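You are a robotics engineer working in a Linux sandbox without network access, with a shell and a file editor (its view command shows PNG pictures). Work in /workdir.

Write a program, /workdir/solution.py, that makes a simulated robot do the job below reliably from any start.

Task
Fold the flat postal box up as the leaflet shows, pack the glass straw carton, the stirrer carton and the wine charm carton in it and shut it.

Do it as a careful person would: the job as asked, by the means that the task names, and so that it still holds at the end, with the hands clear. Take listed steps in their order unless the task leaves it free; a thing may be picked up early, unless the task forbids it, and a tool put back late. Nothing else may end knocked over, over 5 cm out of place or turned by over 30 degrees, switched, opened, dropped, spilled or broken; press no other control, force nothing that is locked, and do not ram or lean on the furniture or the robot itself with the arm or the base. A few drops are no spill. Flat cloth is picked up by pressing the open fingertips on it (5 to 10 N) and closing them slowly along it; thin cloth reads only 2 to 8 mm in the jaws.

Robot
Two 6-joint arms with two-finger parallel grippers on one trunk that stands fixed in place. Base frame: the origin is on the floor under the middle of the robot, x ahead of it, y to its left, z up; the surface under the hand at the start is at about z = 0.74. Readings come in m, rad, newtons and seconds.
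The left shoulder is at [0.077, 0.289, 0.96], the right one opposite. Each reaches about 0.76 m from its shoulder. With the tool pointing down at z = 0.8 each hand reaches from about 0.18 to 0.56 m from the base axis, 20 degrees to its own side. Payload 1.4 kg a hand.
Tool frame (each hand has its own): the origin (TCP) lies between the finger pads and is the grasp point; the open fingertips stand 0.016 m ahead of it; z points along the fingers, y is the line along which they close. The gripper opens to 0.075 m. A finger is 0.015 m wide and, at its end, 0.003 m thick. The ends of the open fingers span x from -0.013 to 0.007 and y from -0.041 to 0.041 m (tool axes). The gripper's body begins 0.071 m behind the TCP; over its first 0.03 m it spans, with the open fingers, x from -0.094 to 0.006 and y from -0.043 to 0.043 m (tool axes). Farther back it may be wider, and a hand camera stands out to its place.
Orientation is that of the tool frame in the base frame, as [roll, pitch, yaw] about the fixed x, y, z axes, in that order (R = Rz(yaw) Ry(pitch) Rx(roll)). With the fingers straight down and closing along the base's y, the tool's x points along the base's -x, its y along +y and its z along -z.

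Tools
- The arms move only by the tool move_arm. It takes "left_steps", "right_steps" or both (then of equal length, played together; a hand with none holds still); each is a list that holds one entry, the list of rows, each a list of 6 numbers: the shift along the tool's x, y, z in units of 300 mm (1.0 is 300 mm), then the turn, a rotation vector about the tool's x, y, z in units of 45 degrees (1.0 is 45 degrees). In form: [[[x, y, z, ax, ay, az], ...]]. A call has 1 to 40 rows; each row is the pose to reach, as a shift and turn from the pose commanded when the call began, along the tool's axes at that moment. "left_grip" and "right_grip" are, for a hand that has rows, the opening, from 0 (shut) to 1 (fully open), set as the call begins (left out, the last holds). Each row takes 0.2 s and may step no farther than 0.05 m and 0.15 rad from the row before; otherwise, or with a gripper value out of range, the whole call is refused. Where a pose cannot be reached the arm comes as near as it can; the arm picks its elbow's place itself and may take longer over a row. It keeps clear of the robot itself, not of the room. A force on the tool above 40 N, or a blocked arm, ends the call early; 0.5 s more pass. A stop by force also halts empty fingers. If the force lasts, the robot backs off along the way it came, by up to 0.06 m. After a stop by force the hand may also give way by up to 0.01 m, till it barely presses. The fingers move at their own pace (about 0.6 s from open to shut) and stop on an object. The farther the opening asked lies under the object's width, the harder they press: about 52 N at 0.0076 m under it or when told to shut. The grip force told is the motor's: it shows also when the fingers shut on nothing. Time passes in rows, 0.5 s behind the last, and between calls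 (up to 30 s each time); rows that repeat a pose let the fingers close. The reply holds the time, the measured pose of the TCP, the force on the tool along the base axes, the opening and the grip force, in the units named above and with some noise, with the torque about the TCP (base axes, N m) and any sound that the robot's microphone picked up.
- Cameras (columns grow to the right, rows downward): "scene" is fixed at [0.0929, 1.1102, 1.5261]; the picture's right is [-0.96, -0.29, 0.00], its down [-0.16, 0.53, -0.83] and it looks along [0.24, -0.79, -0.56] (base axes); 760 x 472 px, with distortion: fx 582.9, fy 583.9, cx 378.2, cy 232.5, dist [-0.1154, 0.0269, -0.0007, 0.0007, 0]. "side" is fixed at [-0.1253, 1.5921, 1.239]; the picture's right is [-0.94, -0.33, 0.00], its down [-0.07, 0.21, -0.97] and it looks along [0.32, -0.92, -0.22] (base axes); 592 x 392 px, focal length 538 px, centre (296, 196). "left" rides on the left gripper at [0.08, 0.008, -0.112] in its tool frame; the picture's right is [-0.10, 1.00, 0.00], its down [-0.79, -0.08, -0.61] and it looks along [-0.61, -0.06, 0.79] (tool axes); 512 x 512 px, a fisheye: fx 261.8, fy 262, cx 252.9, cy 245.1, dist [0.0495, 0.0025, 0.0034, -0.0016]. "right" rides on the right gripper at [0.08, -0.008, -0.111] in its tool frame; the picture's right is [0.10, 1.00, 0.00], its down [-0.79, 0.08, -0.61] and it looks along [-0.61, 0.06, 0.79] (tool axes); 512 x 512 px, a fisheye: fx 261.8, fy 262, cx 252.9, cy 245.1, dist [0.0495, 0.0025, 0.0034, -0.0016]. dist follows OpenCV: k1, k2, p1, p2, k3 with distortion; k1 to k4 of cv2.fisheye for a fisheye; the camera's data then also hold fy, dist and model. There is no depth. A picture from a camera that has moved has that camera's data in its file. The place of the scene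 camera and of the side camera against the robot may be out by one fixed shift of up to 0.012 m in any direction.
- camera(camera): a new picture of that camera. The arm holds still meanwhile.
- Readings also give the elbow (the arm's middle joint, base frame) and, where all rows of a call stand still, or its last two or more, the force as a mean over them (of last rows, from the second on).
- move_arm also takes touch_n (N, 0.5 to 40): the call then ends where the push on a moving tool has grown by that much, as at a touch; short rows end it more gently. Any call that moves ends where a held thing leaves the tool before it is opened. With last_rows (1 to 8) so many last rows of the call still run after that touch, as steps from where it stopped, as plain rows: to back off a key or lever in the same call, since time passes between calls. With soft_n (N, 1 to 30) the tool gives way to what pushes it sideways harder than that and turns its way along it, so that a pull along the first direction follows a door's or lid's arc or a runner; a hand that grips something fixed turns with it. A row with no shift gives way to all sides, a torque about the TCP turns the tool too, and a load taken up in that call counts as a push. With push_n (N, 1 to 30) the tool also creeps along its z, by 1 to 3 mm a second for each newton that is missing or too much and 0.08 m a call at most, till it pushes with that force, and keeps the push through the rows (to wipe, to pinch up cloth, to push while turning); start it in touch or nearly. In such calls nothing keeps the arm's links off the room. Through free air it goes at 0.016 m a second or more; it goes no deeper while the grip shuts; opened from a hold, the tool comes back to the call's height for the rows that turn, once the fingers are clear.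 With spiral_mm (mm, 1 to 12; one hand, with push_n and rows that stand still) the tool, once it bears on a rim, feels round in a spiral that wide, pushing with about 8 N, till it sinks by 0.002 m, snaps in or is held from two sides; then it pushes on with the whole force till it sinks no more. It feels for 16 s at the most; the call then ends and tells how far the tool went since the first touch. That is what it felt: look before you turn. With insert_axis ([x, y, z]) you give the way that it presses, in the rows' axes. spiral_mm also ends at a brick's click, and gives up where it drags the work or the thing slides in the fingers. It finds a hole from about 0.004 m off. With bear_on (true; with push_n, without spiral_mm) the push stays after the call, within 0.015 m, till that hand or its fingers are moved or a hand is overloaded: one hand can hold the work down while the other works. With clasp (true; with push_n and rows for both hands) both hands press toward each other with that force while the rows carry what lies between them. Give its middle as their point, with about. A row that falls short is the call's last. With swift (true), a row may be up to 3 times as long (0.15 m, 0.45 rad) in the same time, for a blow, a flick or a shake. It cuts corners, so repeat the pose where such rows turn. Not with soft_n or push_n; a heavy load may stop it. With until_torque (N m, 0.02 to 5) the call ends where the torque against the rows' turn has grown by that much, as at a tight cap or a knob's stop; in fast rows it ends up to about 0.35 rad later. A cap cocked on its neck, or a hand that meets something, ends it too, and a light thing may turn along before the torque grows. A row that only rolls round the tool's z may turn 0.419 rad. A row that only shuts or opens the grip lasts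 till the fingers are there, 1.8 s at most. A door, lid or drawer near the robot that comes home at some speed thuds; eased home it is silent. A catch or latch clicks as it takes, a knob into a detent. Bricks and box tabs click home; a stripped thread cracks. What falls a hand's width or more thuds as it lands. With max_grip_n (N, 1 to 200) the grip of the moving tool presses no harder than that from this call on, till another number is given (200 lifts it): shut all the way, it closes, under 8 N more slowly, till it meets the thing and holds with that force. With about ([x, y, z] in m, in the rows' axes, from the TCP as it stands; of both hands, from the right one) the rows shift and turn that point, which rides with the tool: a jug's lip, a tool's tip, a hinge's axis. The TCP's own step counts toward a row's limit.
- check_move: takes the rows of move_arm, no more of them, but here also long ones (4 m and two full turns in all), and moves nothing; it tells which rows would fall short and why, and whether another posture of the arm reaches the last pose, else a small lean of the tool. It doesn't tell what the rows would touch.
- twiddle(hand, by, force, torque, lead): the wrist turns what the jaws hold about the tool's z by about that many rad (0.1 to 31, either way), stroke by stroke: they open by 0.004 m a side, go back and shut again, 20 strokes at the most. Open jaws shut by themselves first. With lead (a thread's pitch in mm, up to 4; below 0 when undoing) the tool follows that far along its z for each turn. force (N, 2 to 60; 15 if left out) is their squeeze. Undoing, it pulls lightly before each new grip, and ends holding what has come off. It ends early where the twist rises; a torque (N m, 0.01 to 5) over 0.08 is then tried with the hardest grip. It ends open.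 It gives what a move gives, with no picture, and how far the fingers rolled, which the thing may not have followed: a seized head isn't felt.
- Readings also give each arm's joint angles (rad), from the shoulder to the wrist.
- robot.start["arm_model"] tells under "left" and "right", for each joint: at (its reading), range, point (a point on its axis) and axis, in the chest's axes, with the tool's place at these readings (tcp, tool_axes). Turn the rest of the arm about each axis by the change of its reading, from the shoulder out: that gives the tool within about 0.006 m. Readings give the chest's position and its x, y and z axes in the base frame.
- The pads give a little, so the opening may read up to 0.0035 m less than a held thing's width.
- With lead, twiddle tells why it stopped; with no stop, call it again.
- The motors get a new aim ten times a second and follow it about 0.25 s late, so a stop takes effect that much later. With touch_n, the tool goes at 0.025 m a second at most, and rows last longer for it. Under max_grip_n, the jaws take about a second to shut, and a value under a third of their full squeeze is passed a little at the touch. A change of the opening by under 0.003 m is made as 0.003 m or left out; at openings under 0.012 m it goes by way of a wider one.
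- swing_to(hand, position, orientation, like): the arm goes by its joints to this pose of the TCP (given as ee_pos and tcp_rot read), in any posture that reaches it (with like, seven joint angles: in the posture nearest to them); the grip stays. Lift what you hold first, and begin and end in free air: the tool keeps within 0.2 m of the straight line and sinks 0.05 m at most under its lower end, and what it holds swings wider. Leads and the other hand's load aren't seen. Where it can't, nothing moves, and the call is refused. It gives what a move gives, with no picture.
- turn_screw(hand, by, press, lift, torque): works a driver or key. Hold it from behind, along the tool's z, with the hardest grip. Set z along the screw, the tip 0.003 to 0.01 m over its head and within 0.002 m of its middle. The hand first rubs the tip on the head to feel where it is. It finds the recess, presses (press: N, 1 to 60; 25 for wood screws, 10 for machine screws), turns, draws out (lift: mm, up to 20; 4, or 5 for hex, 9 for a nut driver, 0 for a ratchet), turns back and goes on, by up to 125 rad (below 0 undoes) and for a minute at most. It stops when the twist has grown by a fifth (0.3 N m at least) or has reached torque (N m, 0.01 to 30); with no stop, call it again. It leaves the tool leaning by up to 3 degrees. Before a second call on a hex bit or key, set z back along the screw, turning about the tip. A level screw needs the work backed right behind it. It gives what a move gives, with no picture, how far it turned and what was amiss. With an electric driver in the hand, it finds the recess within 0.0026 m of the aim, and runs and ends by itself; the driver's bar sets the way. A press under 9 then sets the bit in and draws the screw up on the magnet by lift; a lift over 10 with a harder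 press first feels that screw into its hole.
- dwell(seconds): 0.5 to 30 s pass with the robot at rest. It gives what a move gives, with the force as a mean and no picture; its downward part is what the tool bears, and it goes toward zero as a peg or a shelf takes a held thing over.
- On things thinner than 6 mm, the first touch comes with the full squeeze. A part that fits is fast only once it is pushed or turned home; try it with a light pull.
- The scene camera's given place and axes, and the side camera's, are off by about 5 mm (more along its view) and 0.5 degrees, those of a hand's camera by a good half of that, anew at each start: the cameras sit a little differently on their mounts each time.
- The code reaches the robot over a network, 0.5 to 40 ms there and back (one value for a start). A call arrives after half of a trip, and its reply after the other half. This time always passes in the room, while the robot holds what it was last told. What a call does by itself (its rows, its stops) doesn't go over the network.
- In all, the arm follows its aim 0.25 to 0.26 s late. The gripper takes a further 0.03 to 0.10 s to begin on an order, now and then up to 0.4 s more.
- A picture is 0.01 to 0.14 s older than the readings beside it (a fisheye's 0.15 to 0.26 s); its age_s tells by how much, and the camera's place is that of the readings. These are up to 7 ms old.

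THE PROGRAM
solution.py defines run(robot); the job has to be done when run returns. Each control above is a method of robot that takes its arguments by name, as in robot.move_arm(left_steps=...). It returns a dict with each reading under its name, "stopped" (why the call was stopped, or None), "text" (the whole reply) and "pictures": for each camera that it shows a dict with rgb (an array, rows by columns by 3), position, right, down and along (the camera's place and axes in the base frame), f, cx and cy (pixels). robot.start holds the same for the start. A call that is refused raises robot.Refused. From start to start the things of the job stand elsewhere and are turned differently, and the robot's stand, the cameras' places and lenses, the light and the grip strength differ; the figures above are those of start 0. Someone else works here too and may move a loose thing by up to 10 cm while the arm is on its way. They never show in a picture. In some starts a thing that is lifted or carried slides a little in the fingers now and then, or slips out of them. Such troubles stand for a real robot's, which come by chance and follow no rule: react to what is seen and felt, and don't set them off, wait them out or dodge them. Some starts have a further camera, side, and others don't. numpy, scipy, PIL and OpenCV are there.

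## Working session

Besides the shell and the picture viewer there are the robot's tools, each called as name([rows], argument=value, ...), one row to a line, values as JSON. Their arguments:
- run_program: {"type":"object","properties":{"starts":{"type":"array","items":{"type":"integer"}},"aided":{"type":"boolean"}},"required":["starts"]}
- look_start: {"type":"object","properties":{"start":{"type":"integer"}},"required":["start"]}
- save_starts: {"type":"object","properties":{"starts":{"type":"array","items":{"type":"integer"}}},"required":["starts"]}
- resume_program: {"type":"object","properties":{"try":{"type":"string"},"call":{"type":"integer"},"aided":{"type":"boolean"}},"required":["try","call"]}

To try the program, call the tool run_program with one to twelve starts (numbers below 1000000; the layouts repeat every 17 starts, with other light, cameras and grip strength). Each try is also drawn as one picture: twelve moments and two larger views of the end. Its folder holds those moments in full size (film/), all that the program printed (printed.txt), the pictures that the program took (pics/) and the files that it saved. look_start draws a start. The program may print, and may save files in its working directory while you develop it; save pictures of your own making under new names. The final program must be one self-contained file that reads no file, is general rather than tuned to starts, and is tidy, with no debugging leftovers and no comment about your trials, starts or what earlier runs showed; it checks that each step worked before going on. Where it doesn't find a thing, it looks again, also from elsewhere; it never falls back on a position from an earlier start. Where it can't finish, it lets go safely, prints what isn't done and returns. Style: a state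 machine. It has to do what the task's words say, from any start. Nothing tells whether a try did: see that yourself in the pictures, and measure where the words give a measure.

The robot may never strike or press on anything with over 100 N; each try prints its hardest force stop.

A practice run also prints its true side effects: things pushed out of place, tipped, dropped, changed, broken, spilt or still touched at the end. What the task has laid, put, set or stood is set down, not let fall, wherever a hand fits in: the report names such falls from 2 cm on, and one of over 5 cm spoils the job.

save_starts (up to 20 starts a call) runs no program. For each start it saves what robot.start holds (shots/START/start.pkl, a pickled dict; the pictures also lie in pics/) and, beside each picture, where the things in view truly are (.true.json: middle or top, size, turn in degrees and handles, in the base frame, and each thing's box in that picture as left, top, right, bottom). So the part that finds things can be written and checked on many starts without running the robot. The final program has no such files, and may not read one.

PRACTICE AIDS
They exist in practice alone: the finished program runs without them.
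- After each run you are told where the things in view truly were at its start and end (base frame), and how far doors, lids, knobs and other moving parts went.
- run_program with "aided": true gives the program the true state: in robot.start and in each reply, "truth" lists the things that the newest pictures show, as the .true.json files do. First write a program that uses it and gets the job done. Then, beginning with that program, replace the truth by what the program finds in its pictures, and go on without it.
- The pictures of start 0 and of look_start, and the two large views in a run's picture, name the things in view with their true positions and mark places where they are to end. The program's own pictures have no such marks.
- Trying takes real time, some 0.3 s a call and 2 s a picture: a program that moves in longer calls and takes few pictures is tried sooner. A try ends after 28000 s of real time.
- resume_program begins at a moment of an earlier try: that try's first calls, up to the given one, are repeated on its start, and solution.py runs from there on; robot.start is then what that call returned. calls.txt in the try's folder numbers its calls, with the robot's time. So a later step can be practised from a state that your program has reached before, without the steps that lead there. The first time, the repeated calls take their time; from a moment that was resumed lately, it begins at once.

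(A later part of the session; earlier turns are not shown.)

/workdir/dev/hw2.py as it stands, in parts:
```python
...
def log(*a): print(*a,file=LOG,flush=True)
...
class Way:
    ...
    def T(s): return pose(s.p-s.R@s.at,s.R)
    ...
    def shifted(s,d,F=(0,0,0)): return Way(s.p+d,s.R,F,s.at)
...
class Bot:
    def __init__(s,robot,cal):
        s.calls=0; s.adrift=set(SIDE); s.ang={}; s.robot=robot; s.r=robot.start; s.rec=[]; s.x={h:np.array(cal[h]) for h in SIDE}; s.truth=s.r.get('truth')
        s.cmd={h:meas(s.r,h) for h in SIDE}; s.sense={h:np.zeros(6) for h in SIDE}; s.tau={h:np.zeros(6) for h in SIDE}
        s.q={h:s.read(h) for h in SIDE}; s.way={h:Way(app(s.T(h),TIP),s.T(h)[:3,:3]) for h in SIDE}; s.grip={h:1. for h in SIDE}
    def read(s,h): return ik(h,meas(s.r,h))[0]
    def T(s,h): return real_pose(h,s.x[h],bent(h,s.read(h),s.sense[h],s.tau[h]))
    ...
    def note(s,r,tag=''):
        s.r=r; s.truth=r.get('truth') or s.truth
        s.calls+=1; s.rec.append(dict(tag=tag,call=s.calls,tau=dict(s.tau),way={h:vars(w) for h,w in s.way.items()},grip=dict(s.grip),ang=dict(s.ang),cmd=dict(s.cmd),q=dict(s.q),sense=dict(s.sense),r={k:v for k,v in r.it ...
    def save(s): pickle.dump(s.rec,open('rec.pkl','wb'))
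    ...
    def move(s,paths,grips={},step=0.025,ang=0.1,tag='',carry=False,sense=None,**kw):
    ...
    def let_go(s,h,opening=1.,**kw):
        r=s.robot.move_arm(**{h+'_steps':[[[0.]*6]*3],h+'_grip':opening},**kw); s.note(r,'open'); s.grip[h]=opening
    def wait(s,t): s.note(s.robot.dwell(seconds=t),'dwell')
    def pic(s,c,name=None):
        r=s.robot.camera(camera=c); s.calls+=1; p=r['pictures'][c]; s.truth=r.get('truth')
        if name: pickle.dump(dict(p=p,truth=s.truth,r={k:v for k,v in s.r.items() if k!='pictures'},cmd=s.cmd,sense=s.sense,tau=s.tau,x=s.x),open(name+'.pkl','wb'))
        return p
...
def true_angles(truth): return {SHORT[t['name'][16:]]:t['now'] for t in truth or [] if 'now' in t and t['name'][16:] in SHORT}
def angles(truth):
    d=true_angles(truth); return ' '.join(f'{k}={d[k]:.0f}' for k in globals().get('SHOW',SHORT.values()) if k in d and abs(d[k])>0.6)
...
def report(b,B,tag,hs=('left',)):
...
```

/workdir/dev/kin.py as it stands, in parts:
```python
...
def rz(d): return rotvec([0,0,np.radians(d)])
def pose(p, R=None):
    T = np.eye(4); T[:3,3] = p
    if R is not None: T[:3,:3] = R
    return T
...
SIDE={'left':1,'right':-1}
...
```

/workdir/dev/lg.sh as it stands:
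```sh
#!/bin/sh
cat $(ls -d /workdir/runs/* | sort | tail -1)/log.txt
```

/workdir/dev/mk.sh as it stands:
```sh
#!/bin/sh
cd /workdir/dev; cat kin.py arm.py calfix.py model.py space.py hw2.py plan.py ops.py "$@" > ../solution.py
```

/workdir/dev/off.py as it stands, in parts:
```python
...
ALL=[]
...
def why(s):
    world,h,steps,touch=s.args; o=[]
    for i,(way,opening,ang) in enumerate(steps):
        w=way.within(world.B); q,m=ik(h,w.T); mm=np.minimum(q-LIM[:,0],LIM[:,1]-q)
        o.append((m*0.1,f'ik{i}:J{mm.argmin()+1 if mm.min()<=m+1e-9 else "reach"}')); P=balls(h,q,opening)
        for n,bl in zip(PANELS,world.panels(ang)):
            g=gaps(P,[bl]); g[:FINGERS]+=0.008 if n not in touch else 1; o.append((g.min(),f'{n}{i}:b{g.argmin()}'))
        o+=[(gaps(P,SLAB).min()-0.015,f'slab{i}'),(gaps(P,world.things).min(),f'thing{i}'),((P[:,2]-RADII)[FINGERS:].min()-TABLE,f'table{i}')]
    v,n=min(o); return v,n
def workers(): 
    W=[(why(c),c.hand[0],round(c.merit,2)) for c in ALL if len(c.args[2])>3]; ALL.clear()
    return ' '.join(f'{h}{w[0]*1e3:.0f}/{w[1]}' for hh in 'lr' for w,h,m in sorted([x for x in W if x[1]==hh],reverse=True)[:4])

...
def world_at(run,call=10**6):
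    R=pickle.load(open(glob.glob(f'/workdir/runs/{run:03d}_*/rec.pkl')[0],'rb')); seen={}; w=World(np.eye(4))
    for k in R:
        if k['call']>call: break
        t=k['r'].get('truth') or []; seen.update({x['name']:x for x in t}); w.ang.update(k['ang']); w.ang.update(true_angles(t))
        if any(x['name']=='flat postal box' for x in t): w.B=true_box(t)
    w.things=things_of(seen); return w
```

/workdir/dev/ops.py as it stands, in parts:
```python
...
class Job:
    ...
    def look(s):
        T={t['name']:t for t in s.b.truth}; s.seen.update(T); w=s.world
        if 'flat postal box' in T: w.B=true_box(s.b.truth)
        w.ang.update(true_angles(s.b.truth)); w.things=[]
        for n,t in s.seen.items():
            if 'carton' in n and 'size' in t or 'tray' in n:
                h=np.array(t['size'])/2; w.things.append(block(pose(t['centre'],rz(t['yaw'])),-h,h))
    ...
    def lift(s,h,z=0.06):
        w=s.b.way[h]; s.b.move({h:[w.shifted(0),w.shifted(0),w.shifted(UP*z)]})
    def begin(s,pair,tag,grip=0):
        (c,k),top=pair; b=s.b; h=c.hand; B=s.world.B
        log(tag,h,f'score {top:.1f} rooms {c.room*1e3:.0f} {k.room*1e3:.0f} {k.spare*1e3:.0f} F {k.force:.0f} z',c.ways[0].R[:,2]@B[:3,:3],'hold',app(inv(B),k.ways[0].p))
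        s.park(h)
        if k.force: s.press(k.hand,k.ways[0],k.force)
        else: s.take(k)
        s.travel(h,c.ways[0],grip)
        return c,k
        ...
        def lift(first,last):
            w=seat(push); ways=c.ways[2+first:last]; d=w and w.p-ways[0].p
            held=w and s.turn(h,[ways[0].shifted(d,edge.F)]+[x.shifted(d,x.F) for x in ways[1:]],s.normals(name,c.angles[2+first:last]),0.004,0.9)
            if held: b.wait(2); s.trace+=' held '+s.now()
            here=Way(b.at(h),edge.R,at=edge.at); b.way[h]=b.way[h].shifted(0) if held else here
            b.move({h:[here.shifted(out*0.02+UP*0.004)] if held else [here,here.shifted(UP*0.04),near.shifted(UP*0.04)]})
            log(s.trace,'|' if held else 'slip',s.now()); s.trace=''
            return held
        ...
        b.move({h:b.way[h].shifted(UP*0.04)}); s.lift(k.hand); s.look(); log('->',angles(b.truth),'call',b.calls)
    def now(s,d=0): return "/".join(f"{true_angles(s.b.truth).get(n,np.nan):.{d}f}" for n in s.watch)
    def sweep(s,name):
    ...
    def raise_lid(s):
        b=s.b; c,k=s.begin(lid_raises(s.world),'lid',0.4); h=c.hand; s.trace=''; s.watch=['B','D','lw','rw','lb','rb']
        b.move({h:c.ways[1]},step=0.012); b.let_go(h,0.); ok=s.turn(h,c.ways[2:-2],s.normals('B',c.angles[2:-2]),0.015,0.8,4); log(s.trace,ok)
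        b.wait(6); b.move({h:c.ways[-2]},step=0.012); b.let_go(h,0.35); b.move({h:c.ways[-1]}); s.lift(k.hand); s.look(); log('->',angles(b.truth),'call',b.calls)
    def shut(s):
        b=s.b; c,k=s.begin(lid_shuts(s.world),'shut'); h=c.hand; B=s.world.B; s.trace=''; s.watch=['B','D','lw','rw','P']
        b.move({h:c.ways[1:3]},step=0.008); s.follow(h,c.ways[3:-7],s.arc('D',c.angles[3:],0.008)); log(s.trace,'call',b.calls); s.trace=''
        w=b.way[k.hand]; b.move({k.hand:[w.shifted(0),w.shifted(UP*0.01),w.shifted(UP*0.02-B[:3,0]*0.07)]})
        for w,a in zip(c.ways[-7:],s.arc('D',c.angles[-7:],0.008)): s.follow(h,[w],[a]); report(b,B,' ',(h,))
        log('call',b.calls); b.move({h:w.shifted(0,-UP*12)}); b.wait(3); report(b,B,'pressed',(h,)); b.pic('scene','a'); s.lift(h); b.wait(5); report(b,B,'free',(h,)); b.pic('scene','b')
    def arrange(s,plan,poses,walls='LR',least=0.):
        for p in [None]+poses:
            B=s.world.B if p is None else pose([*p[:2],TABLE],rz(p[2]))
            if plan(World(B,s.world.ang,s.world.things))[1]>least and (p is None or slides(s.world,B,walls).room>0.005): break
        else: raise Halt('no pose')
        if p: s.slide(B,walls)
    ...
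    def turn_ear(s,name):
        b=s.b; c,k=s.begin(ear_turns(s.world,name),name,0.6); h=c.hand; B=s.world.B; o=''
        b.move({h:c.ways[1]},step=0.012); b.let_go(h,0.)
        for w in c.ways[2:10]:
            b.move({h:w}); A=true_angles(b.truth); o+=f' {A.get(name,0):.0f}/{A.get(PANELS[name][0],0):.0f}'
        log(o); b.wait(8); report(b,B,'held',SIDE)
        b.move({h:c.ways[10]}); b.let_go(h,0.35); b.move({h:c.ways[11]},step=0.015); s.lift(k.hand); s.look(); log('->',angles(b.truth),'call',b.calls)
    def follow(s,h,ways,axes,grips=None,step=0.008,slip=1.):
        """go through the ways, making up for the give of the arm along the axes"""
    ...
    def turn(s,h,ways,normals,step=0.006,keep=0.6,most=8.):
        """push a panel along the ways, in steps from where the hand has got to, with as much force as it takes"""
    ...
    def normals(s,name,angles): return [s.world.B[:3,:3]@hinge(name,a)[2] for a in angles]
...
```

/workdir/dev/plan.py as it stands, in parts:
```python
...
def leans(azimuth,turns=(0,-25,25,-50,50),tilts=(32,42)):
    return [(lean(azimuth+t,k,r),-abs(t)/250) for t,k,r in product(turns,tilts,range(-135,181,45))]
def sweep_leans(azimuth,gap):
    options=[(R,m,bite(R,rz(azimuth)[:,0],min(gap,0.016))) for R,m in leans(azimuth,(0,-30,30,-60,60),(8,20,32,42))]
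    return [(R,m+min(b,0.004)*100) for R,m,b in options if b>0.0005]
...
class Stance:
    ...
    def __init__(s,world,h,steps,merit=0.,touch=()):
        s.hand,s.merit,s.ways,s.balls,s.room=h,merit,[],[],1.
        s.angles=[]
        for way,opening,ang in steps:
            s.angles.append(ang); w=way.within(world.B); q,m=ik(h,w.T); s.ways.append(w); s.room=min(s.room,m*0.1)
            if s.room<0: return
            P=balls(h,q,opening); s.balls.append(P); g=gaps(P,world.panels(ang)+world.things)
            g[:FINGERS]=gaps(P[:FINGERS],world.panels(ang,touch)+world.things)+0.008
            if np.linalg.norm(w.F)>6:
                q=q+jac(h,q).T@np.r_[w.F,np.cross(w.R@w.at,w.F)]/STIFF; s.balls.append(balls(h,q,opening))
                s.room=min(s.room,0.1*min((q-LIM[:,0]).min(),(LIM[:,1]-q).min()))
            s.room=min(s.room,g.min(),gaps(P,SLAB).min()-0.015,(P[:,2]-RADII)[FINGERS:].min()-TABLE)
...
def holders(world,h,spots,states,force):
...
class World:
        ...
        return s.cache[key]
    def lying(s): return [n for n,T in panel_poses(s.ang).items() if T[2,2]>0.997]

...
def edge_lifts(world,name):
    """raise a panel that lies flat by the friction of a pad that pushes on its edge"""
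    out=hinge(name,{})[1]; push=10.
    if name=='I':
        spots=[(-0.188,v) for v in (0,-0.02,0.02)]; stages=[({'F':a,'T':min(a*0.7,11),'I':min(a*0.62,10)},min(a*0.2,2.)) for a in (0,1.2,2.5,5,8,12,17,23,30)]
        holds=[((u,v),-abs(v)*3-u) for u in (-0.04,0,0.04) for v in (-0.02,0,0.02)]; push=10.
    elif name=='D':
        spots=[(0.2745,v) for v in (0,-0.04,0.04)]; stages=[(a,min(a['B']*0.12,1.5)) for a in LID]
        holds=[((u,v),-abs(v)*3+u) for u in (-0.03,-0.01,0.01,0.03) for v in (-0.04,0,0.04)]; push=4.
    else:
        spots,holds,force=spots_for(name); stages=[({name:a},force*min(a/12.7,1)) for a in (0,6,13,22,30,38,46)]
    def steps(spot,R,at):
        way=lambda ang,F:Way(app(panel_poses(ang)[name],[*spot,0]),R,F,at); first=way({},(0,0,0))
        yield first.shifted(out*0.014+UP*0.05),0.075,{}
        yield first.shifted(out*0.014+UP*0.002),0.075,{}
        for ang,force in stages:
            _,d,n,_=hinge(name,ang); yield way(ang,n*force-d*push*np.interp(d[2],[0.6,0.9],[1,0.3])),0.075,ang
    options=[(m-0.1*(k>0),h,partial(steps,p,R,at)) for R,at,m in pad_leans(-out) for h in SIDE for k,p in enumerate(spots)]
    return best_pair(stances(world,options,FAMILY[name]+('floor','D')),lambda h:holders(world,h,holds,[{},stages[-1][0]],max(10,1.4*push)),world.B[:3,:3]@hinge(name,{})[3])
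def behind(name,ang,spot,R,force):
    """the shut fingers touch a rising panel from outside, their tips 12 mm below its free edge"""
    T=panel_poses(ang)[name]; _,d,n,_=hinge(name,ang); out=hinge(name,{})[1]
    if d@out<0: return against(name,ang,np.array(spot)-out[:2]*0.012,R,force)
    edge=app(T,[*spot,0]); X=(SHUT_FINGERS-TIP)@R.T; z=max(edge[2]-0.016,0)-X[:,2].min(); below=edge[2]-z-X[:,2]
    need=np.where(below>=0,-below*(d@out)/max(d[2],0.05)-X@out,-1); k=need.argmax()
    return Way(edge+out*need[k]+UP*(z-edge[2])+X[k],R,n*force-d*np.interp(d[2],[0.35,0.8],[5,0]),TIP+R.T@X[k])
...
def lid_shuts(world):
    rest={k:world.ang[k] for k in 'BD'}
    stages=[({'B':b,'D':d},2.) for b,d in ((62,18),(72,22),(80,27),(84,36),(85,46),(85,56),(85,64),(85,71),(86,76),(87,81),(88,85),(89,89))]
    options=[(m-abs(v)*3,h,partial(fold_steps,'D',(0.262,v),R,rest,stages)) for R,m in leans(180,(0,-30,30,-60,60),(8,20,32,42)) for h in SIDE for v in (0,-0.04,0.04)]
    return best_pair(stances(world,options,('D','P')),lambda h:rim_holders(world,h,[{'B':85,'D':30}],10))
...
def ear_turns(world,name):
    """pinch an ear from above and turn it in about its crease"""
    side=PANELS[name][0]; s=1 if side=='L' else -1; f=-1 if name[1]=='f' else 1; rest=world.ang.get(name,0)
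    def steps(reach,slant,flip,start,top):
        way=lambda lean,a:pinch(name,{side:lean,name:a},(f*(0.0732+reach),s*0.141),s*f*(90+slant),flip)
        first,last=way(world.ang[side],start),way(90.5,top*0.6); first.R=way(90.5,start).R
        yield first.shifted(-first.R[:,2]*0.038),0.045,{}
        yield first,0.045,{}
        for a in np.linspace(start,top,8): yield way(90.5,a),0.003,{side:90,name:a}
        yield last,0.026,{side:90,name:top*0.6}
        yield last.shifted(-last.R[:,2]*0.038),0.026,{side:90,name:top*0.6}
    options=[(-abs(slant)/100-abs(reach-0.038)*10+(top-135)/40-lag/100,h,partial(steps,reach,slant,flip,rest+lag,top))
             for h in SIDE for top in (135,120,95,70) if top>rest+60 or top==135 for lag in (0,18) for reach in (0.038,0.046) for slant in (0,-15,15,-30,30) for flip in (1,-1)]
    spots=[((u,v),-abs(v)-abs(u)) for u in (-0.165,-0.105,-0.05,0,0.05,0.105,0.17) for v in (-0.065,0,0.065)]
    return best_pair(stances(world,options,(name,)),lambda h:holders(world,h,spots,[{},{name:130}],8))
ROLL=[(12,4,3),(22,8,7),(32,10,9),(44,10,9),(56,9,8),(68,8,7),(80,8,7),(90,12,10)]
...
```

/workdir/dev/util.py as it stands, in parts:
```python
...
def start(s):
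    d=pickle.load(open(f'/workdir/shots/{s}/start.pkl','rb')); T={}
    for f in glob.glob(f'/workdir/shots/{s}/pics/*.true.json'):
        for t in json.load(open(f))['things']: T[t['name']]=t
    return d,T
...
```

```bash
cd /workdir/dev; python3 - <<'EOF'
s=open('plan.py').read()
s=s.replace("world.things)+0.008","world.things)+0.004")
s=s.replace("(f*(0.0732+reach),s*0.141)","(f*(0.0732+reach),s*0.147)")
s=s.replace("abs(reach-0.038)*10+(top-135)/40","abs(reach-0.044)*10+(top-150)/30")
s=s.replace("for top in (135,120,95,70) if top>rest+60 or top==135 for lag in (0,18) for reach in (0.038,0.046)","for top in (150,125,100,70) if top*0.59>rest+15 or top==150 for lag in (0,18) for reach in (0.036,0.044)")
s=s.replace("yield last,0.026,{side:90,name:top*0.6}","yield last,0.02,{side:90,name:top*0.6}")
s=s.replace("yield first.shifted(-first.R[:,2]*0.038),0.045,{}\n        yield first,0.045,{}\n        for a in np.linspace(start,top,8): yield way(90.5,a)","yield first.shifted(-first.R[:,2]*0.038),0.03,{}\n        yield first,0.03,{}\n        for a in np.linspace(start,top,8): yield way(90.5,a)")
open('plan.py','w').write(s)
s=open('off.py').read()
s=s.replace("0.008 if n not in touch","0.004 if n not in touch")
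open('off.py','w').write(s)
s=open('ops.py').read()
s=s.replace("s.begin(ear_turns(s.world,name),name,0.6)","s.begin(ear_turns(s.world,name),name,0.4)")
s=s.replace("b.move({h:w}); A=true_angles(b.truth); o+=f' {A.get(name,0):.0f}/","b.move({h:w.shifted(0,-UP*2)}); A=true_angles(b.truth); o+=f' {A.get(name,0):.0f}/")
open('ops.py','w').write(s)
EOF
cat > t12.py <<'EOF'
from off import *
import sys,time
w0=world_at(52,522); w0.ang.update(rf=90,lf=90)
for x,y,a in eval(sys.argv[1]):
    o=f'{x} {y} {a}:'; t=time.time()
    w=World(pose([x,y,TABLE],rz(a)),w0.ang,w0.things)
    for n in ('lb','rb'):
        p,s=ear_turns(w,n); o+=f' | {n} {p[0].hand[0] if p else "-"} {s:.1f} {p[0].angles[-3][n] if p else 0} {p[0].room*1e3 if p else 0:.0f} {workers() if s<0 else ""}'; ALL.clear()
    print(o,f'{time.time()-t:.0f}s',flush=True)
EOF
python3 t12.py "[(0.42,0.117,58),(0.42,0.12,90),(0.4,0.2,90),(0.45,0.12,130)]"
```

```text
0.42 0.117 58: | lb l 1.6 150.0 17  | rb l 1.2 150.0 12  1s
0.42 0.12 90: | lb l 1.7 150.0 17  | rb l 1.2 150.0 10  1s
0.4 0.2 90: | lb l 1.6 150.0 17  | rb l 1.2 150.0 10  1s
0.45 0.12 130: | lb l 1.5 150.0 17  | rb l 1.2 150.0 10  1s
```

```bash
cd /workdir/dev; cat > e1.py <<'EOF'
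START='0'; RESUME=(52,522); SHOW=('T','L','R','lb','rb','B','D','lw','rw','P')
def experiment(b):
    j=Job(b); j.look(); w=j.world; w.ang['rf']=90
    j.turn_ear('lb'); j.turn_ear('rb')
    j.raise_lid()
EOF
./mk.sh e1.py
```

```text
(no output)
```

resume_program(try="052_start0", call=522, aided=true)

```text
start 0: the program ran to its end; ended at 1095 s after 60 calls; force stops 1, the hardest at 40 N; side effects: none; picture: runs/053_start0/film.png
truly, at the start (base frame, m): flat postal box middle [0.393, 0.166, 0.741], turned -92.0 degrees; glass straw carton middle [0.25, -0.158, 0.753], turned 71.0 degrees; flat postal box inside top [0.395, 0.166, 0.743], turned -92.0 degrees; stirrer carton middle [0.319, -0.185, 0.753], turned 68.0 degrees; wine charm carton middle [0.387, -0.213, 0.754], turned 65.0 degrees; white order tray middle [0.319, -0.185, 0.746], turned 68.0 degrees; flat postal box front wall middle [0.29, 0.169, 0.741], turned to -0.0 degrees (shut 90.0, open 0.0); flat postal box wall top middle [0.26, 0.17, 0.741], turned to -0.0 degrees (shut 90.0, open 0.0); flat postal box right front ear middle [0.287, 0.041, 0.741], turned to -0.0 degrees (shut 90.0, open 0.0); flat postal box inner wall middle [0.231, 0.171, 0.741], turned to 0.0 degrees (shut 90.0, open 0.0); flat postal box right side middle [0.39, 0.038, 0.741], turned to 0.0 degrees (shut 90.0, open 0.0); flat postal box left front ear middle [0.295, 0.297, 0.741], turned to -0.0 degrees (shut 90.0, open 0.0); flat postal box back wall middle [0.497, 0.162, 0.741], turned to -0.0 degrees (shut 90.0, open 0.0); flat postal box left side middle [0.397, 0.294, 0.741], turned to 0.0 degrees (shut 90.0, open 0.0); flat postal box right back ear middle [0.492, 0.035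, 0.741], turned to 0.0 degrees (shut 90.0, open 0.0); flat postal box left back ear middle [0.5, 0.29, 0.741], turned to 0.0 degrees (shut 90.0, open 0.0)
truly, at the end (base frame, m): flat postal box middle [0.411, 0.066, 0.741], turned -19.0 degrees; glass straw carton middle [0.25, -0.158, 0.753], turned 71.0 degrees; flat postal box inside top [0.412, 0.067, 0.743], turned -19.0 degrees; stirrer carton middle [0.319, -0.185, 0.753], turned 68.0 degrees; wine charm carton middle [0.387, -0.213, 0.754], turned 65.0 degrees; flat postal box wall top middle [0.387, -0.004, 0.795], turned to 79.6 degrees (shut 90.0, open 0.0); flat postal box inner wall middle [0.388, 0.0, 0.77], turned to 99.5 degrees (shut 90.0, open 0.0); flat postal box front wall middle [0.386, -0.007, 0.768], turned to 89.6 degrees (shut 90.0, open 0.0); flat postal box right lid wing middle [0.567, 0.227, 0.768], turned to 98.1 degrees (shut 90.0, open 0.0); flat postal box right back ear middle [0.508, 0.118, 0.769], turned to 73.1 degrees (shut 90.0, open 0.0); flat postal box right side middle [0.508, 0.032, 0.768], turned to 88.5 degrees (shut 90.0, open 0.0); flat postal box left side middle [0.315, 0.099, 0.768], turned to 89.5 degrees (shut 90.0, open 0.0); flat postal box left back ear middle [0.368, 0.163, 0.768], turned to 81.5 degrees (shut 90.0, open 0.0); flat postal box back wall middle [0.445, 0.163, 0.743], turned to 3.9 degrees (shut 90.0, open 0.0); flat postal box lid middle [0.477, 0.256, 0.748], turned to -1.9 degrees (shut 90.0, open 0.0); flat postal box lid flap middle [0.499, 0.318, 0.771], turned to 102.3 degrees (shut 90.0, open 0.0)
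truly, parts that move: flat postal box front wall turns from 90 (shut) to 0 (open) degrees: -0 at the start, -0 to 89.6 on the way, 89.6 at the end; flat postal box wall top turns from 90 (shut) to 0 (open) degrees: -0 at the start, -0 to 80.3 on the way, 79.6 at the end; flat postal box right front ear turns from 90 (shut) to 0 (open) degrees: -0 at the start, -0 to -0 on the way, -0 at the end; flat postal box inner wall turns from 90 (shut) to 0 (open) degrees: 0 at the start, 0 to 99.5 on the way, 99.5 at the end; flat postal box right side turns from 90 (shut) to 0 (open) degrees: 0 at the start, 0 to 89.6 on the way, 88.5 at the end; flat postal box left front ear turns from 90 (shut) to 0 (open) degrees: -0 at the start, -0 to -0 on the way, -0 at the end; flat postal box back wall turns from 90 (shut) to 0 (open) degrees: -0 at the start, -0.2 to 21.8 on the way, 3.9 at the end; flat postal box left side turns from 90 (shut) to 0 (open) degrees: 0 at the start, 0 to 89.5 on the way, 89.5 at the end
```

```bash
cd /workdir/dev; ./lg.sh
```

```text
lb left score 1.6 rooms 17 26 42 F 8 z [ 0.      0.0087 -1.    ] hold [-0.165 -0.065  0.001]
(sync left 0.8s)
(sync right 0.7s)
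 80/89 88/89 97/89 103/89 113/89 123/89 133/89 143/89
held t=1011 | l (35 80 48) e(-0 0 1) F(0 -0 -3) g2 | r (-165 -64 0) e(-0 1 -1) F(0 -0 -7) g0 | box -13 9 2 -7 1 T=80 L=89 R=89 lb=143 rb=77 B=5 lw=102 rw=99
-> T=80 L=90 R=89 lb=82 rb=77 B=5 lw=102 P=102 call 543
rb left score 1.2 rooms 10 28 28 F 8 z [ 0.     -0.0087 -1.    ] hold [-0.165 -0.     0.001]
 77/89 88/89 98/89 89/89 97/89 108/89 118/89 128/89
held t=1051 | l (35 -80 46) e(-1 -1 -1) F(0 0 -1) g2 | r (-166 1 2) e(-1 1 1) F(0 -0 -9) g0 | box -34 -33 2 22 1 T=80 L=90 R=90 lb=82 rb=128 B=5 lw=102 rw=99
-> T=80 L=90 R=90 lb=82 rb=68 B=5 rw=99 P=102 call 562
lid left score 0.0 rooms 15 7 23 F 12 z [-0.3494 -0.1355 -0.9271] hold [-0.03   0.     0.001]
 4/1/102/98/82/68(-1,1;0.0) 9/3/102/99/82/68(-2,1;0.0) 10/7/102/98/82/69(-6,1;0.3) 11/9/102/98/82/69(-7,0;1.1) 11/9/102/98/82/69(-6,3;2.2) 11/9/102/98/82/69(-5,6;3.1) 12/9/102/98/82/70(-4,11;3.9) 12/9/102/98/82/70(-7,14;4.0) 12/10/102/98/82/70(-6,19;4.0) False
-> T=80 L=90 R=88 lb=82 rb=73 B=4 D=-2 lw=102 rw=98 P=102 call 582
calls 582
```

```bash
cd /workdir/dev; python3 - <<'EOF'
s=open('plan.py').read()
s=s.replace("for top in (150,125,100,70) if top*0.59>rest+15 or top==150","for top in (156,125,100,70) if top*0.59>rest+15 or top==156").replace("(top-150)/30","(top-156)/30")
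s=s.replace("for u in (-0.165,-0.105,-0.05,0,0.05,0.105,0.17) for v in (-0.065,0,0.065)]","for u in (-0.165,-0.105,-0.05,0,0.05,0.105,0.17) for v in (-0.065,0,0.065) if ('I' if u<-0.08 else 'D' if u>0.08 else 'floor') in world.lying()]")
s=s.replace("if T[2,2]>0.997]","if T[2,2]>0.99]")
s=s.replace("holders(world,h,spots,[{},{name:130}],8)","holders(world,h,spots,[{},{name:130}],12)")
open('plan.py','w').write(s)
s=open('ops.py').read()
s=s.replace("log(o); b.wait(8); report(b,B,'held',SIDE)\n        b.move({h:c.ways[10]}); b.let_go(h,0.35); b.move({h:c.ways[11]},step=0.015); s.lift(k.hand)","log(o); b.wait(8 if name=='lb' else 25); report(b,B,'held',SIDE)\n        b.move({h:c.ways[10]}); report(b,B,'back',(h,)); b.let_go(h,0.3); report(b,B,'open',(h,)); b.move({h:c.ways[11]},step=0.015); s.lift(k.hand)")
open('ops.py','w').write(s)
EOF
python3 t12.py "[(0.42,0.117,58)]"; ./mk.sh e1.py
```

```text
0.42 0.117 58: | lb l 0.7 156.0 9  | rb l -6.7 156.0 6 l10/R9:b5 l10/R9:b5 l9/R9:b5 l9/R9:b5 r-88/ik11:Jreach r-89/ik11:Jreach r-93/ik9:J6 r-93/ik9:J6 3s
```

resume_program(try="052_start0", call=522, aided=true)

```text
start 0: the program ran to its end; ended at 1116 s after 66 calls; force stops 0; side effects: none; picture: runs/054_start0/film.png
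truly, at the start (base frame, m): flat postal box middle [0.393, 0.166, 0.741], turned -92.0 degrees; glass straw carton middle [0.25, -0.158, 0.753], turned 71.0 degrees; flat postal box inside top [0.395, 0.166, 0.743], turned -92.0 degrees; stirrer carton middle [0.319, -0.185, 0.753], turned 68.0 degrees; wine charm carton middle [0.387, -0.213, 0.754], turned 65.0 degrees; white order tray middle [0.319, -0.185, 0.746], turned 68.0 degrees; flat postal box front wall middle [0.29, 0.169, 0.741], turned to -0.0 degrees (shut 90.0, open 0.0); flat postal box wall top middle [0.26, 0.17, 0.741], turned to -0.0 degrees (shut 90.0, open 0.0); flat postal box right front ear middle [0.287, 0.041, 0.741], turned to -0.0 degrees (shut 90.0, open 0.0); flat postal box inner wall middle [0.231, 0.171, 0.741], turned to 0.0 degrees (shut 90.0, open 0.0); flat postal box right side middle [0.39, 0.038, 0.741], turned to 0.0 degrees (shut 90.0, open 0.0); flat postal box left front ear middle [0.295, 0.297, 0.741], turned to -0.0 degrees (shut 90.0, open 0.0); flat postal box back wall middle [0.497, 0.162, 0.741], turned to -0.0 degrees (shut 90.0, open 0.0); flat postal box left side middle [0.397, 0.294, 0.741], turned to 0.0 degrees (shut 90.0, open 0.0); flat postal box right back ear middle [0.492, 0.035, 0.741], turned to 0.0 degrees (shut 90.0, open 0.0); flat postal box left back ear middle [0.5, 0.29, 0.741], turned to 0.0 degrees (shut 90.0, open 0.0)
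truly, at the end (base frame, m): flat postal box middle [0.418, 0.117, 0.741], turned -36.0 degrees; glass straw carton middle [0.25, -0.158, 0.753], turned 71.0 degrees; flat postal box inside top [0.419, 0.118, 0.743], turned -36.0 degrees; stirrer carton middle [0.319, -0.185, 0.753], turned 68.0 degrees; wine charm carton middle [0.387, -0.213, 0.754], turned 65.0 degrees; flat postal box left side middle [0.336, 0.177, 0.768], turned to 89.2 degrees (shut 90.0, open 0.0); flat postal box wall top middle [0.375, 0.057, 0.795], turned to 79.7 degrees (shut 90.0, open 0.0); flat postal box inner wall middle [0.377, 0.06, 0.77], turned to 99.4 degrees (shut 90.0, open 0.0); flat postal box left back ear middle [0.402, 0.218, 0.768], turned to 92.6 degrees (shut 90.0, open 0.0); flat postal box front wall middle [0.373, 0.055, 0.768], turned to 89.6 degrees (shut 90.0, open 0.0); flat postal box right lid wing middle [0.602, 0.209, 0.817], turned to 97.5 degrees (shut 90.0, open 0.0); flat postal box back wall middle [0.477, 0.197, 0.755], turned to 31.7 degrees (shut 90.0, open 0.0); flat postal box right back ear middle [0.519, 0.132, 0.768], turned to 93.1 degrees (shut 90.0, open 0.0); flat postal box lid middle [0.529, 0.269, 0.797], turned to -8.7 degrees (shut 90.0, open 0.0); flat postal box right side middle [0.5, 0.057, 0.768], turned to 89.7 degrees (shut 90.0, open 0.0); flat postal box lid flap middle [0.56, 0.311, 0.843], turned to 102.4 degrees (shut 90.0, open 0.0)
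truly, parts that move: flat postal box front wall turns from 90 (shut) to 0 (open) degrees: -0 at the start, -0 to 89.6 on the way, 89.6 at the end; flat postal box wall top turns from 90 (shut) to 0 (open) degrees: -0 at the start, -0 to 79.9 on the way, 79.7 at the end; flat postal box right front ear turns from 90 (shut) to 0 (open) degrees: -0 at the start, -0 to -0 on the way, -0 at the end; flat postal box inner wall turns from 90 (shut) to 0 (open) degrees: 0 at the start, 0 to 99.4 on the way, 99.4 at the end; flat postal box right side turns from 90 (shut) to 0 (open) degrees: 0 at the start, 0 to 89.7 on the way, 89.7 at the end; flat postal box left front ear turns from 90 (shut) to 0 (open) degrees: -0 at the start, -0 to -0 on the way, -0 at the end; flat postal box back wall turns from 90 (shut) to 0 (open) degrees: -0 at the start, -0 to 77.9 on the way, 31.7 at the end; flat postal box left side turns from 90 (shut) to 0 (open) degrees: 0 at the start, 0 to 89.9 on the way, 89.2 at the end
```

```bash
cd /workdir/dev; ./lg.sh
```

```text
lb left score 0.7 rooms 9 16 26 F 12 z [ 0.092  -0.4839 -0.8703] hold [ 0.    -0.065  0.001]
(sync left 0.7s)
(sync right 0.7s)
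 79/89 90/89 100/89 111/89 122/90 133/90 144/90 156/90
held t=1013 | l (35 83 46) e(2 0 -0) F(-0 -0 -2) g2 | r (2 -66 7) e(2 -1 6) F(1 -0 -13) g0 | box 1 -0 1 0 0 T=80 L=90 R=89 lb=156 rb=77 B=5 lw=102 rw=99
back t=1016 | l (72 58 47) e(1 0 1) F(-0 -0 -1) g2 | box 1 -0 1 0 0 T=80 L=89 R=89 lb=93 rb=77 B=5 lw=102 rw=99
open t=1017 | l (70 58 47) e(-0 1 0) F(-0 0 0) g22 | box 1 -0 1 0 0 T=80 L=89 R=89 lb=93 rb=77 B=5 lw=102 rw=99
-> T=80 L=89 R=89 lb=93 rb=77 B=5 lw=102 P=102 call 543
rb left score -6.6 rooms 6 4 -30 F 12 z [-0.0578 -0.2607 -0.9637] hold [-0.05   0.065  0.001]
 78/89 89/89 100/89 111/89 122/89 133/89 144/89 156/90
held t=1070 | l (42 -87 48) e(1 -1 1) F(-1 -0 -2) g2 | r (-49 66 5) e(1 1 4) F(0 -0 -14) g0 | box -0 -0 1 -1 0 T=80 L=89 R=90 lb=93 rb=156 B=5 rw=99 P=102
back t=1072 | l (71 -67 48) e(-0 -2 1) F(0 0 -0) g2 | box -0 -0 1 -1 0 T=80 L=89 R=90 lb=93 rb=94 B=5 rw=99 P=102
open t=1074 | l (71 -65 46) e(0 0 -0) F(-0 0 1) g22 | box -0 -0 1 -1 0 T=80 L=89 R=90 lb=93 rb=93 B=5 rw=99 P=102
-> T=80 L=89 R=90 lb=93 rb=93 B=5 lw=102 rw=99 call 562
lid left score 0.1 rooms 12 7 12 F 12 z [ 0.081  -0.1495 -0.9854] hold [0.    0.05  0.001]
 3/2/nan/98/93/93(-3,1;0.0) 11/-1/nan/98/93/93(-5,2;0.0) 16/-2/nan/98/93/93(-5,1;0.6) 21/-4/nan/98/93/93(-6,1;1.2) 27/-8/nan/98/93/93(-6,3;2.0) 30/-10/nan/97/93/93(-7,5;2.9) 34/-12/nan/96/93/93(-5,8;3.9) 38/-13/nan/95/93/93(-6,8;4.0) 43/-14/nan/94/93/93(-5,9;4.0) 46/-14/nan/94/93/93(-7,9;4.0) 51/-14/nan/94/93/93(-5,9;4.0) 57/-15/nan/94/93/93(-3,10;4.0) 64/-18/nan/93/93/93(-0,13;4.0) 72/-21/nan/92/93/93(0,15;4.0) 78/-22/nan/91/93/93(4,19;4.0) False
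-> T=80 L=89 R=90 lb=93 rb=93 B=32 D=-9 rw=98 P=102 call 588
calls 588
```

```bash
cd /workdir/dev; python3 - <<'EOF'
s=open('plan.py').read()
s=s.replace("((62,18),(72,22),(80,27),(84,36),(85,46),(85,56),(85,64),(85,71),(86,76),(87,81),(88,85),(89,89))","((55,9),(66,11),(78,13),(87,16),(88,26),(88,36),(88,46),(88,56),(88,64),(88,71),(88,76),(88,81),(89,85),(90,89))")
s=s.replace("(0.262,v)","(0.255,v)")
open('plan.py','w').write(s)
s=open('ops.py').read()
s=s.replace("b.move({h:c.ways[1]},step=0.012); b.let_go(h,0.); ok=s.turn(h,c.ways[2:-2]","b.move({h:c.ways[1]},step=0.012); b.let_go(h,0.,max_grip_n=12); ok=s.turn(h,c.ways[2:-2]")
s=s.replace("b.wait(6); b.move({h:c.ways[-2]},step=0.012); b.let_go(h,0.35);","b.wait(6); b.move({h:c.ways[-2]},step=0.012); b.let_go(h,0.35,max_grip_n=200);")
a=s.index("        b.move({h:c.ways[1:3]},step=0.008); s.follow(h,c.ways[3:-7]"); b=s.index("    def arrange(")
s=s[:a]+'''        b.move({h:c.ways[1:3]},step=0.008); ok=s.turn(h,c.ways[2:-6],s.normals('D',c.angles[2:-6]),0.016,0.5,4); log(s.trace,ok,'call',b.calls); s.trace=''; report(b,B,' ',(h,))
        w=b.way[k.hand]; b.move({k.hand:[w.shifted(0),w.shifted(UP*0.01),w.shifted(UP*0.02-B[:3,0]*0.07)]}); b.pic('scene','a')
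        ok=s.turn(h,c.ways[-7:],s.normals('D',c.angles[-7:]),0.008,0.5,8); log(s.trace,ok,'call',b.calls); report(b,B,' ',(h,)); w=c.ways[-1]
        b.move({h:w.shifted(0,-UP*12)}); report(b,B,'pressed',(h,)); b.wait(5); b.pic('scene','b'); s.lift(h); b.wait(5); report(b,B,'free',(h,)); b.pic('scene','c')
'''+s[b:]
open('ops.py','w').write(s)
EOF
cat > e1.py <<'EOF'
START='0'; RESUME=(54,562); SHOW=('T','L','R','lb','rb','B','D','lw','rw','P')
def experiment(b):
    j=Job(b); j.look(); w=j.world; w.ang['rf']=90
    j.raise_lid()
    j.shut()
EOF
./mk.sh e1.py
```

```text
(no output)
```

resume_program(try="054_start0", call=562, aided=true)

```text
start 0: the program ran to its end; ended at 1169 s after 50 calls; force stops 0; side effects: order tray was pushed out of place; picture: runs/055_start0/film.png
truly, at the start (base frame, m): flat postal box middle [0.393, 0.166, 0.741], turned -92.0 degrees; glass straw carton middle [0.25, -0.158, 0.753], turned 71.0 degrees; flat postal box inside top [0.395, 0.166, 0.743], turned -92.0 degrees; stirrer carton middle [0.319, -0.185, 0.753], turned 68.0 degrees; wine charm carton middle [0.387, -0.213, 0.754], turned 65.0 degrees; white order tray middle [0.319, -0.185, 0.746], turned 68.0 degrees; flat postal box front wall middle [0.29, 0.169, 0.741], turned to -0.0 degrees (shut 90.0, open 0.0); flat postal box wall top middle [0.26, 0.17, 0.741], turned to -0.0 degrees (shut 90.0, open 0.0); flat postal box right front ear middle [0.287, 0.041, 0.741], turned to -0.0 degrees (shut 90.0, open 0.0); flat postal box inner wall middle [0.231, 0.171, 0.741], turned to 0.0 degrees (shut 90.0, open 0.0); flat postal box right side middle [0.39, 0.038, 0.741], turned to 0.0 degrees (shut 90.0, open 0.0); flat postal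 box left front ear middle [0.295, 0.297, 0.741], turned to -0.0 degrees (shut 90.0, open 0.0); flat postal box back wall middle [0.497, 0.162, 0.741], turned to -0.0 degrees (shut 90.0, open 0.0); flat postal box left side middle [0.397, 0.294, 0.741], turned to 0.0 degrees (shut 90.0, open 0.0); flat postal box right back ear middle [0.492, 0.035, 0.741], turned to 0.0 degrees (shut 90.0, open 0.0); flat postal box left back ear middle [0.5, 0.29, 0.741], turned to 0.0 degrees (shut 90.0, open 0.0)
truly, at the end (base frame, m): flat postal box middle [0.359, -0.155, 0.748], turned -9.0 degrees; glass straw carton middle [0.22, -0.292, 0.753], turned 83.0 degrees; flat postal box inside top [0.359, -0.153, 0.749], turned -9.0 degrees; stirrer carton middle [0.294, -0.305, 0.753], turned 80.0 degrees; wine charm carton middle [0.366, -0.318, 0.754], turned 77.0 degrees; flat postal box lid flap middle [0.397, 0.086, 0.836], turned to 103.2 degrees (shut 90.0, open 0.0); flat postal box left lid wing middle [0.296, 0.043, 0.81], turned to 102.0 degrees (shut 90.0, open 0.0); flat postal box lid middle [0.388, 0.034, 0.791], turned to -2.3 degrees (shut 90.0, open 0.0); flat postal box back wall middle [0.374, -0.056, 0.753], turned to 29.4 degrees (shut 90.0, open 0.0); flat postal box left back ear middle [0.299, -0.071, 0.769], turned to 92.5 degrees (shut 90.0, open 0.0); flat postal box right lid wing middle [0.48, 0.014, 0.811], turned to 98.6 degrees (shut 90.0, open 0.0); flat postal box right back ear middle [0.442, -0.093, 0.768], turned to 92.9 degrees (shut 90.0, open 0.0); flat postal box left side middle [0.259, -0.137, 0.774], turned to 89.2 degrees (shut 90.0, open 0.0); flat postal box right side middle [0.46, -0.168, 0.774], turned to 89.7 degrees (shut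 90.0, open 0.0); flat postal box wall top middle [0.348, -0.223, 0.807], turned to 79.4 degrees (shut 90.0, open 0.0); flat postal box inner wall middle [0.348, -0.221, 0.782], turned to 99.7 degrees (shut 90.0, open 0.0)
truly, parts that move: flat postal box front wall turns from 90 (shut) to 0 (open) degrees: -0 at the start, -0 to 90.1 on the way, 89.6 at the end; flat postal box wall top turns from 90 (shut) to 0 (open) degrees: -0 at the start, -0 to 79.9 on the way, 79.4 at the end; flat postal box right front ear turns from 90 (shut) to 0 (open) degrees: -0 at the start, -0 to -0 on the way, -0 at the end; flat postal box inner wall turns from 90 (shut) to 0 (open) degrees: 0 at the start, 0 to 99.7 on the way, 99.7 at the end; flat postal box right side turns from 90 (shut) to 0 (open) degrees: 0 at the start, 0 to 89.7 on the way, 89.7 at the end; flat postal box left front ear turns from 90 (shut) to 0 (open) degrees: -0 at the start, -0 to -0 on the way, -0 at the end; flat postal box back wall turns from 90 (shut) to 0 (open) degrees: -0 at the start, -0 to 90.6 on the way, 29.4 at the end; flat postal box left side turns from 90 (shut) to 0 (open) degrees: 0 at the start, 0 to 89.9 on the way, 89.2 at the end
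```

```bash
cd /workdir/dev; ./lg.sh
```

```text
lid left score 0.1 rooms 12 7 12 F 12 z [ 0.081  -0.1495 -0.9854] hold [0.    0.05  0.001]
(sync left 0.8s)
(sync right 0.7s)
 4/1/nan/98/93/93(-2,1;0.0) 10/-0/nan/98/93/93(-4,2;0.0) 16/-2/nan/98/93/93(-4,4;0.6) 21/-1/nan/98/93/93(-3,2;1.2) 27/0/nan/98/93/93(-1,3;1.6) 33/0/nan/98/93/93(-2,2;1.8) 40/0/nan/98/93/93(-0,3;2.1) 47/1/nan/98/93/93(-1,2;2.1) 54/1/nan/98/93/93(-1,2;2.3) 62/1/nan/98/93/93(2,3;2.5) 72/-1/nan/98/93/93(4,2;2.1) 82/-2/nan/99/93/93(4,2;1.4) 89/-2/nan/98/93/93(1,3;0.8) 91/-0/nan/98/93/93(-0,3;0.6) True
-> T=80 L=89 R=90 lb=93 rb=93 B=41 rw=99 P=102 call 589
shut left score 1.5 rooms 30 34 23 F 10 z [-0.265  -0.4589 -0.848 ] hold [-0.0725  0.      0.057 ]
 nan/-1/102/99/106(-18,21;0.0) False call 596
  t=1142 | l (238 51 121) e(27 -1 5) F(-5 -1 -3) g0 | box -1 0 1 -0 0 T=80 L=89 R=90 lb=93 rb=93 D=-1 lw=102 rw=99 P=106
 36/-1/102/99/105(5,7;0.0) 33/-1/102/99/105(3,9;0.0) 30/-2/102/99/105(3,10;-0.6) 28/-2/102/99/105(2,11;-1.2) 25/-2/102/99/105(2,10;-1.5) 23/-2/102/99/105(1,9;-1.8) 25/-2/102/99/104(1,6;-2.0) 26/-2/102/99/104(1,5;-2.3) True call 606
  t=1154 | l (-34 44 60) e(1 1 -1) F(0 0 2) g0 | box -260 -99 13 25 8 T=79 L=89 R=90 lb=92 rb=93 B=26 D=-2 lw=102 rw=99 P=104
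pressed t=1155 | l (-32 75 33) e(4 35 -28) F(0 0 -1) g0 | box -261 -100 8 25 5 T=79 L=89 R=90 lb=92 rb=93 B=29 D=-2 lw=102 rw=99 P=103
free t=1169 | l (-36 40 120) e(1 -0 -1) F(-0 0 1) g0 | box -261 -100 8 25 5 T=79 L=89 R=90 lb=92 rb=93 B=29 D=-2 lw=102 rw=99 P=103
calls 612
```

```bash
cd /workdir/dev; python3 - <<'EOF'
s=open('plan.py').read()
s=s.replace("(0.255,v)","(0.2745,v)").replace("edge[2]-0.016","edge[2]-0.014").replace("out[:2]*0.012,R,force","out[:2]*0.014,R,force")
s=s.replace("for R,m in leans(180,(0,-30,30,-60,60),(8,20,32,42))","for R,m in sweep_leans(180,0.02)")
open('plan.py','w').write(s)
s=open('ops.py').read()
s=s.replace("s.trace=''; report(b,B,' ',(h,))\n        w=b.way[k.hand]","s.trace=''; report(b,B,' ',(h,))\n        if not ok: return\n        w=b.way[k.hand]")
s=s.replace("report(b,B,' ',(h,)); w=c.ways[-1]\n","report(b,B,' ',(h,)); w=c.ways[-1]\n        if not ok: b.pic('scene','b'); return\n")
s=s.replace("w.ang.update(true_angles(s.b.truth)); w.things=[]","w.ang.update(s.b.angles); w.things=[]")
s=s.replace("true_angles(s.b.truth).get(n,np.nan)","s.b.angles.get(n,np.nan)")
open('ops.py','w').write(s)
s=open('hw2.py').read()
s=s.replace("s.r=r; s.truth=r.get('truth') or s.truth\n","s.r=r; s.truth=r.get('truth') or s.truth; s.angles.update(true_angles(s.truth))\n")
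s=s.replace("s.calls=0; s.adrift","s.angles=true_angles(robot.start.get('truth')); s.calls=0; s.adrift")
open('hw2.py','w').write(s)
EOF
cat > e1.py <<'EOF'
START='0'; RESUME=(55,589); SHOW=('T','L','R','lb','rb','B','D','lw','rw','P')
def experiment(b):
    j=Job(b); j.look(); w=j.world; w.ang['rf']=90; log(w.ang)
    j.shut()
EOF
./mk.sh e1.py
```

```text
(no output)
```

resume_program(try="055_start0", call=589, aided=true)

```text
start 0: the program ran to its end; ended at 1180 s after 44 calls; force stops 0; side effects: postal box lid is still touched; picture: runs/056_start0/film.png
truly, at the start (base frame, m): flat postal box middle [0.393, 0.166, 0.741], turned -92.0 degrees; glass straw carton middle [0.25, -0.158, 0.753], turned 71.0 degrees; flat postal box inside top [0.395, 0.166, 0.743], turned -92.0 degrees; stirrer carton middle [0.319, -0.185, 0.753], turned 68.0 degrees; wine charm carton middle [0.387, -0.213, 0.754], turned 65.0 degrees; white order tray middle [0.319, -0.185, 0.746], turned 68.0 degrees; flat postal box front wall middle [0.29, 0.169, 0.741], turned to -0.0 degrees (shut 90.0, open 0.0); flat postal box wall top middle [0.26, 0.17, 0.741], turned to -0.0 degrees (shut 90.0, open 0.0); flat postal box right front ear middle [0.287, 0.041, 0.741], turned to -0.0 degrees (shut 90.0, open 0.0); flat postal box inner wall middle [0.231, 0.171, 0.741], turned to 0.0 degrees (shut 90.0, open 0.0); flat postal box right side middle [0.39, 0.038, 0.741], turned to 0.0 degrees (shut 90.0, open 0.0); flat postal box left front ear middle [0.295, 0.297, 0.741], turned to -0.0 degrees (shut 90.0, open 0.0); flat postal box back wall middle [0.497, 0.162, 0.741], turned to -0.0 degrees (shut 90.0, open 0.0); flat postal box left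 side middle [0.397, 0.294, 0.741], turned to 0.0 degrees (shut 90.0, open 0.0); flat postal box right back ear middle [0.492, 0.035, 0.741], turned to 0.0 degrees (shut 90.0, open 0.0); flat postal box left back ear middle [0.5, 0.29, 0.741], turned to 0.0 degrees (shut 90.0, open 0.0)
truly, at the end (base frame, m): flat postal box middle [0.413, 0.112, 0.741], turned -31.0 degrees; glass straw carton middle [0.25, -0.158, 0.753], turned 71.0 degrees; flat postal box inside top [0.414, 0.113, 0.743], turned -31.0 degrees; stirrer carton middle [0.319, -0.185, 0.753], turned 68.0 degrees; wine charm carton middle [0.387, -0.213, 0.754], turned 65.0 degrees; flat postal box lid flap middle [0.387, 0.068, 0.838], turned to 102.6 degrees (shut 90.0, open 0.0); flat postal box lid middle [0.422, 0.127, 0.827], turned to 68.2 degrees (shut 90.0, open 0.0); flat postal box left lid wing middle [0.336, 0.164, 0.811], turned to 102.0 degrees (shut 90.0, open 0.0); flat postal box wall top middle [0.376, 0.049, 0.795], turned to 79.5 degrees (shut 90.0, open 0.0); flat postal box front wall middle [0.374, 0.046, 0.768], turned to 89.6 degrees (shut 90.0, open 0.0); flat postal box inner wall middle [0.378, 0.052, 0.77], turned to 99.6 degrees (shut 90.0, open 0.0); flat postal box left side middle [0.326, 0.164, 0.768], turned to 89.8 degrees (shut 90.0, open 0.0); flat postal box right lid wing middle [0.497, 0.069, 0.811], turned to 98.6 degrees (shut 90.0, open 0.0); flat postal box left back ear middle [0.388, 0.212, 0.768], turned to 89.3 degrees (shut 90.0, open 0.0); flat postal box right side middle [0.501, 0.06, 0.768], turned to 89.8 degrees (shut 90.0, open 0.0); flat postal box back wall middle [0.453, 0.18, 0.768], turned to 84.6 degrees (shut 90.0, open 0.0)
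truly, parts that move: flat postal box front wall turns from 90 (shut) to 0 (open) degrees: -0 at the start, -0 to 90.4 on the way, 89.6 at the end; flat postal box wall top turns from 90 (shut) to 0 (open) degrees: -0 at the start, -0 to 79.7 on the way, 79.5 at the end; flat postal box right front ear turns from 90 (shut) to 0 (open) degrees: -0 at the start, -0 to -0 on the way, -0 at the end; flat postal box inner wall turns from 90 (shut) to 0 (open) degrees: 0 at the start, 0 to 99.6 on the way, 99.6 at the end; flat postal box right side turns from 90 (shut) to 0 (open) degrees: 0 at the start, 0 to 89.8 on the way, 89.8 at the end; flat postal box left front ear turns from 90 (shut) to 0 (open) degrees: -0 at the start, -0 to -0 on the way, -0 at the end; flat postal box back wall turns from 90 (shut) to 0 (open) degrees: -0 at the start, -0 to 90.6 on the way, 84.6 at the end; flat postal box left side turns from 90 (shut) to 0 (open) degrees: 0 at the start, 0 to 89.8 on the way, 89.8 at the end
```

```bash
cd /workdir/dev; ./lg.sh
```

```text
{'F': 89.6, 'T': 79.7, 'rf': 90, 'I': 99.4, 'R': 89.7, 'lf': 89.6, 'B': 41.0, 'L': 89.2, 'rb': 93.2, 'lb': 92.7, 'D': 0.1, 'lw': 102.1, 'rw': 98.6, 'P': 102.4}
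shut left score 1.6 rooms 16 33 24 F 10 z [-0.3346 -0.5795 -0.7431] hold [-0.0725 -0.06    0.057 ]
(sync left 0.7s)
(sync right 0.7s)
 42/0/102/99/102(1,9;0.0) 47/0/102/99/102(3,9;0.0) 53/1/102/99/102(2,10;-0.4) 58/2/102/99/102(3,9;-0.7) 62/2/102/99/102(4,7;-1.1) 67/2/102/99/102(-0,6;-1.7) 71/3/102/99/102(-0,6;-1.7) 76/4/102/99/102(2,4;-1.6) 80/4/102/99/102(-0,4;-1.9) 85/5/102/99/102(0,2;-1.9) 89/6/102/99/102(-1,2;-2.0) 90/9/102/99/102(-2,2;-1.8) 91/14/102/99/102(-3,1;-1.5) 91/20/102/99/102(-2,1;-1.2) 91/27/102/99/102(-1,1;-0.9) 91/34/102/99/102(-1,0;-0.7) 91/41/102/99/102(0,1;-0.6) 91/48/102/99/102(0,2;-0.7) 91/53/102/99/102(1,3;-0.7) True call 616
  t=1156 | l (-24 40 132) e(1 0 -2) F(-1 -0 -1) g0 | box 0 1 2 -0 0 T=80 L=89 R=90 lb=93 rb=93 D=53 lw=102 rw=99 P=102
 90/54/102/99/102(6,4;0.0) 90/59/102/99/102(4,5;0.0) 90/64/102/99/102(2,5;-0.6) 90/68/102/99/102(2,5;-1.0) 90/72/102/99/102(0,3;-1.3) 90/76/102/99/102(-0,3;-1.3) 90/80/102/99/102(0,3;-1.3) 90/84/102/99/102(1,3;-1.4) 90/88/102/99/102(-1,2;-1.5) True call 627
  t=1165 | l (-54 42 62) e(0 1 0) F(-1 -2 -1) g0 | box -7 4 1 2 0 T=80 L=89 R=90 lb=93 B=90 D=88 lw=102 rw=99 P=102
pressed t=1166 | l (-52 46 52) e(2 6 -10) F(0 0 -9) g0 | box -6 5 1 2 0 T=80 L=90 R=90 lb=93 B=91 D=93 lw=102 rw=99 P=103
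free t=1180 | l (-55 39 122) e(-1 -1 0) F(1 1 1) g0 | box -9 4 1 3 0 T=80 L=90 R=90 lb=89 B=85 D=68 lw=102 rw=99 P=103
calls 633
```

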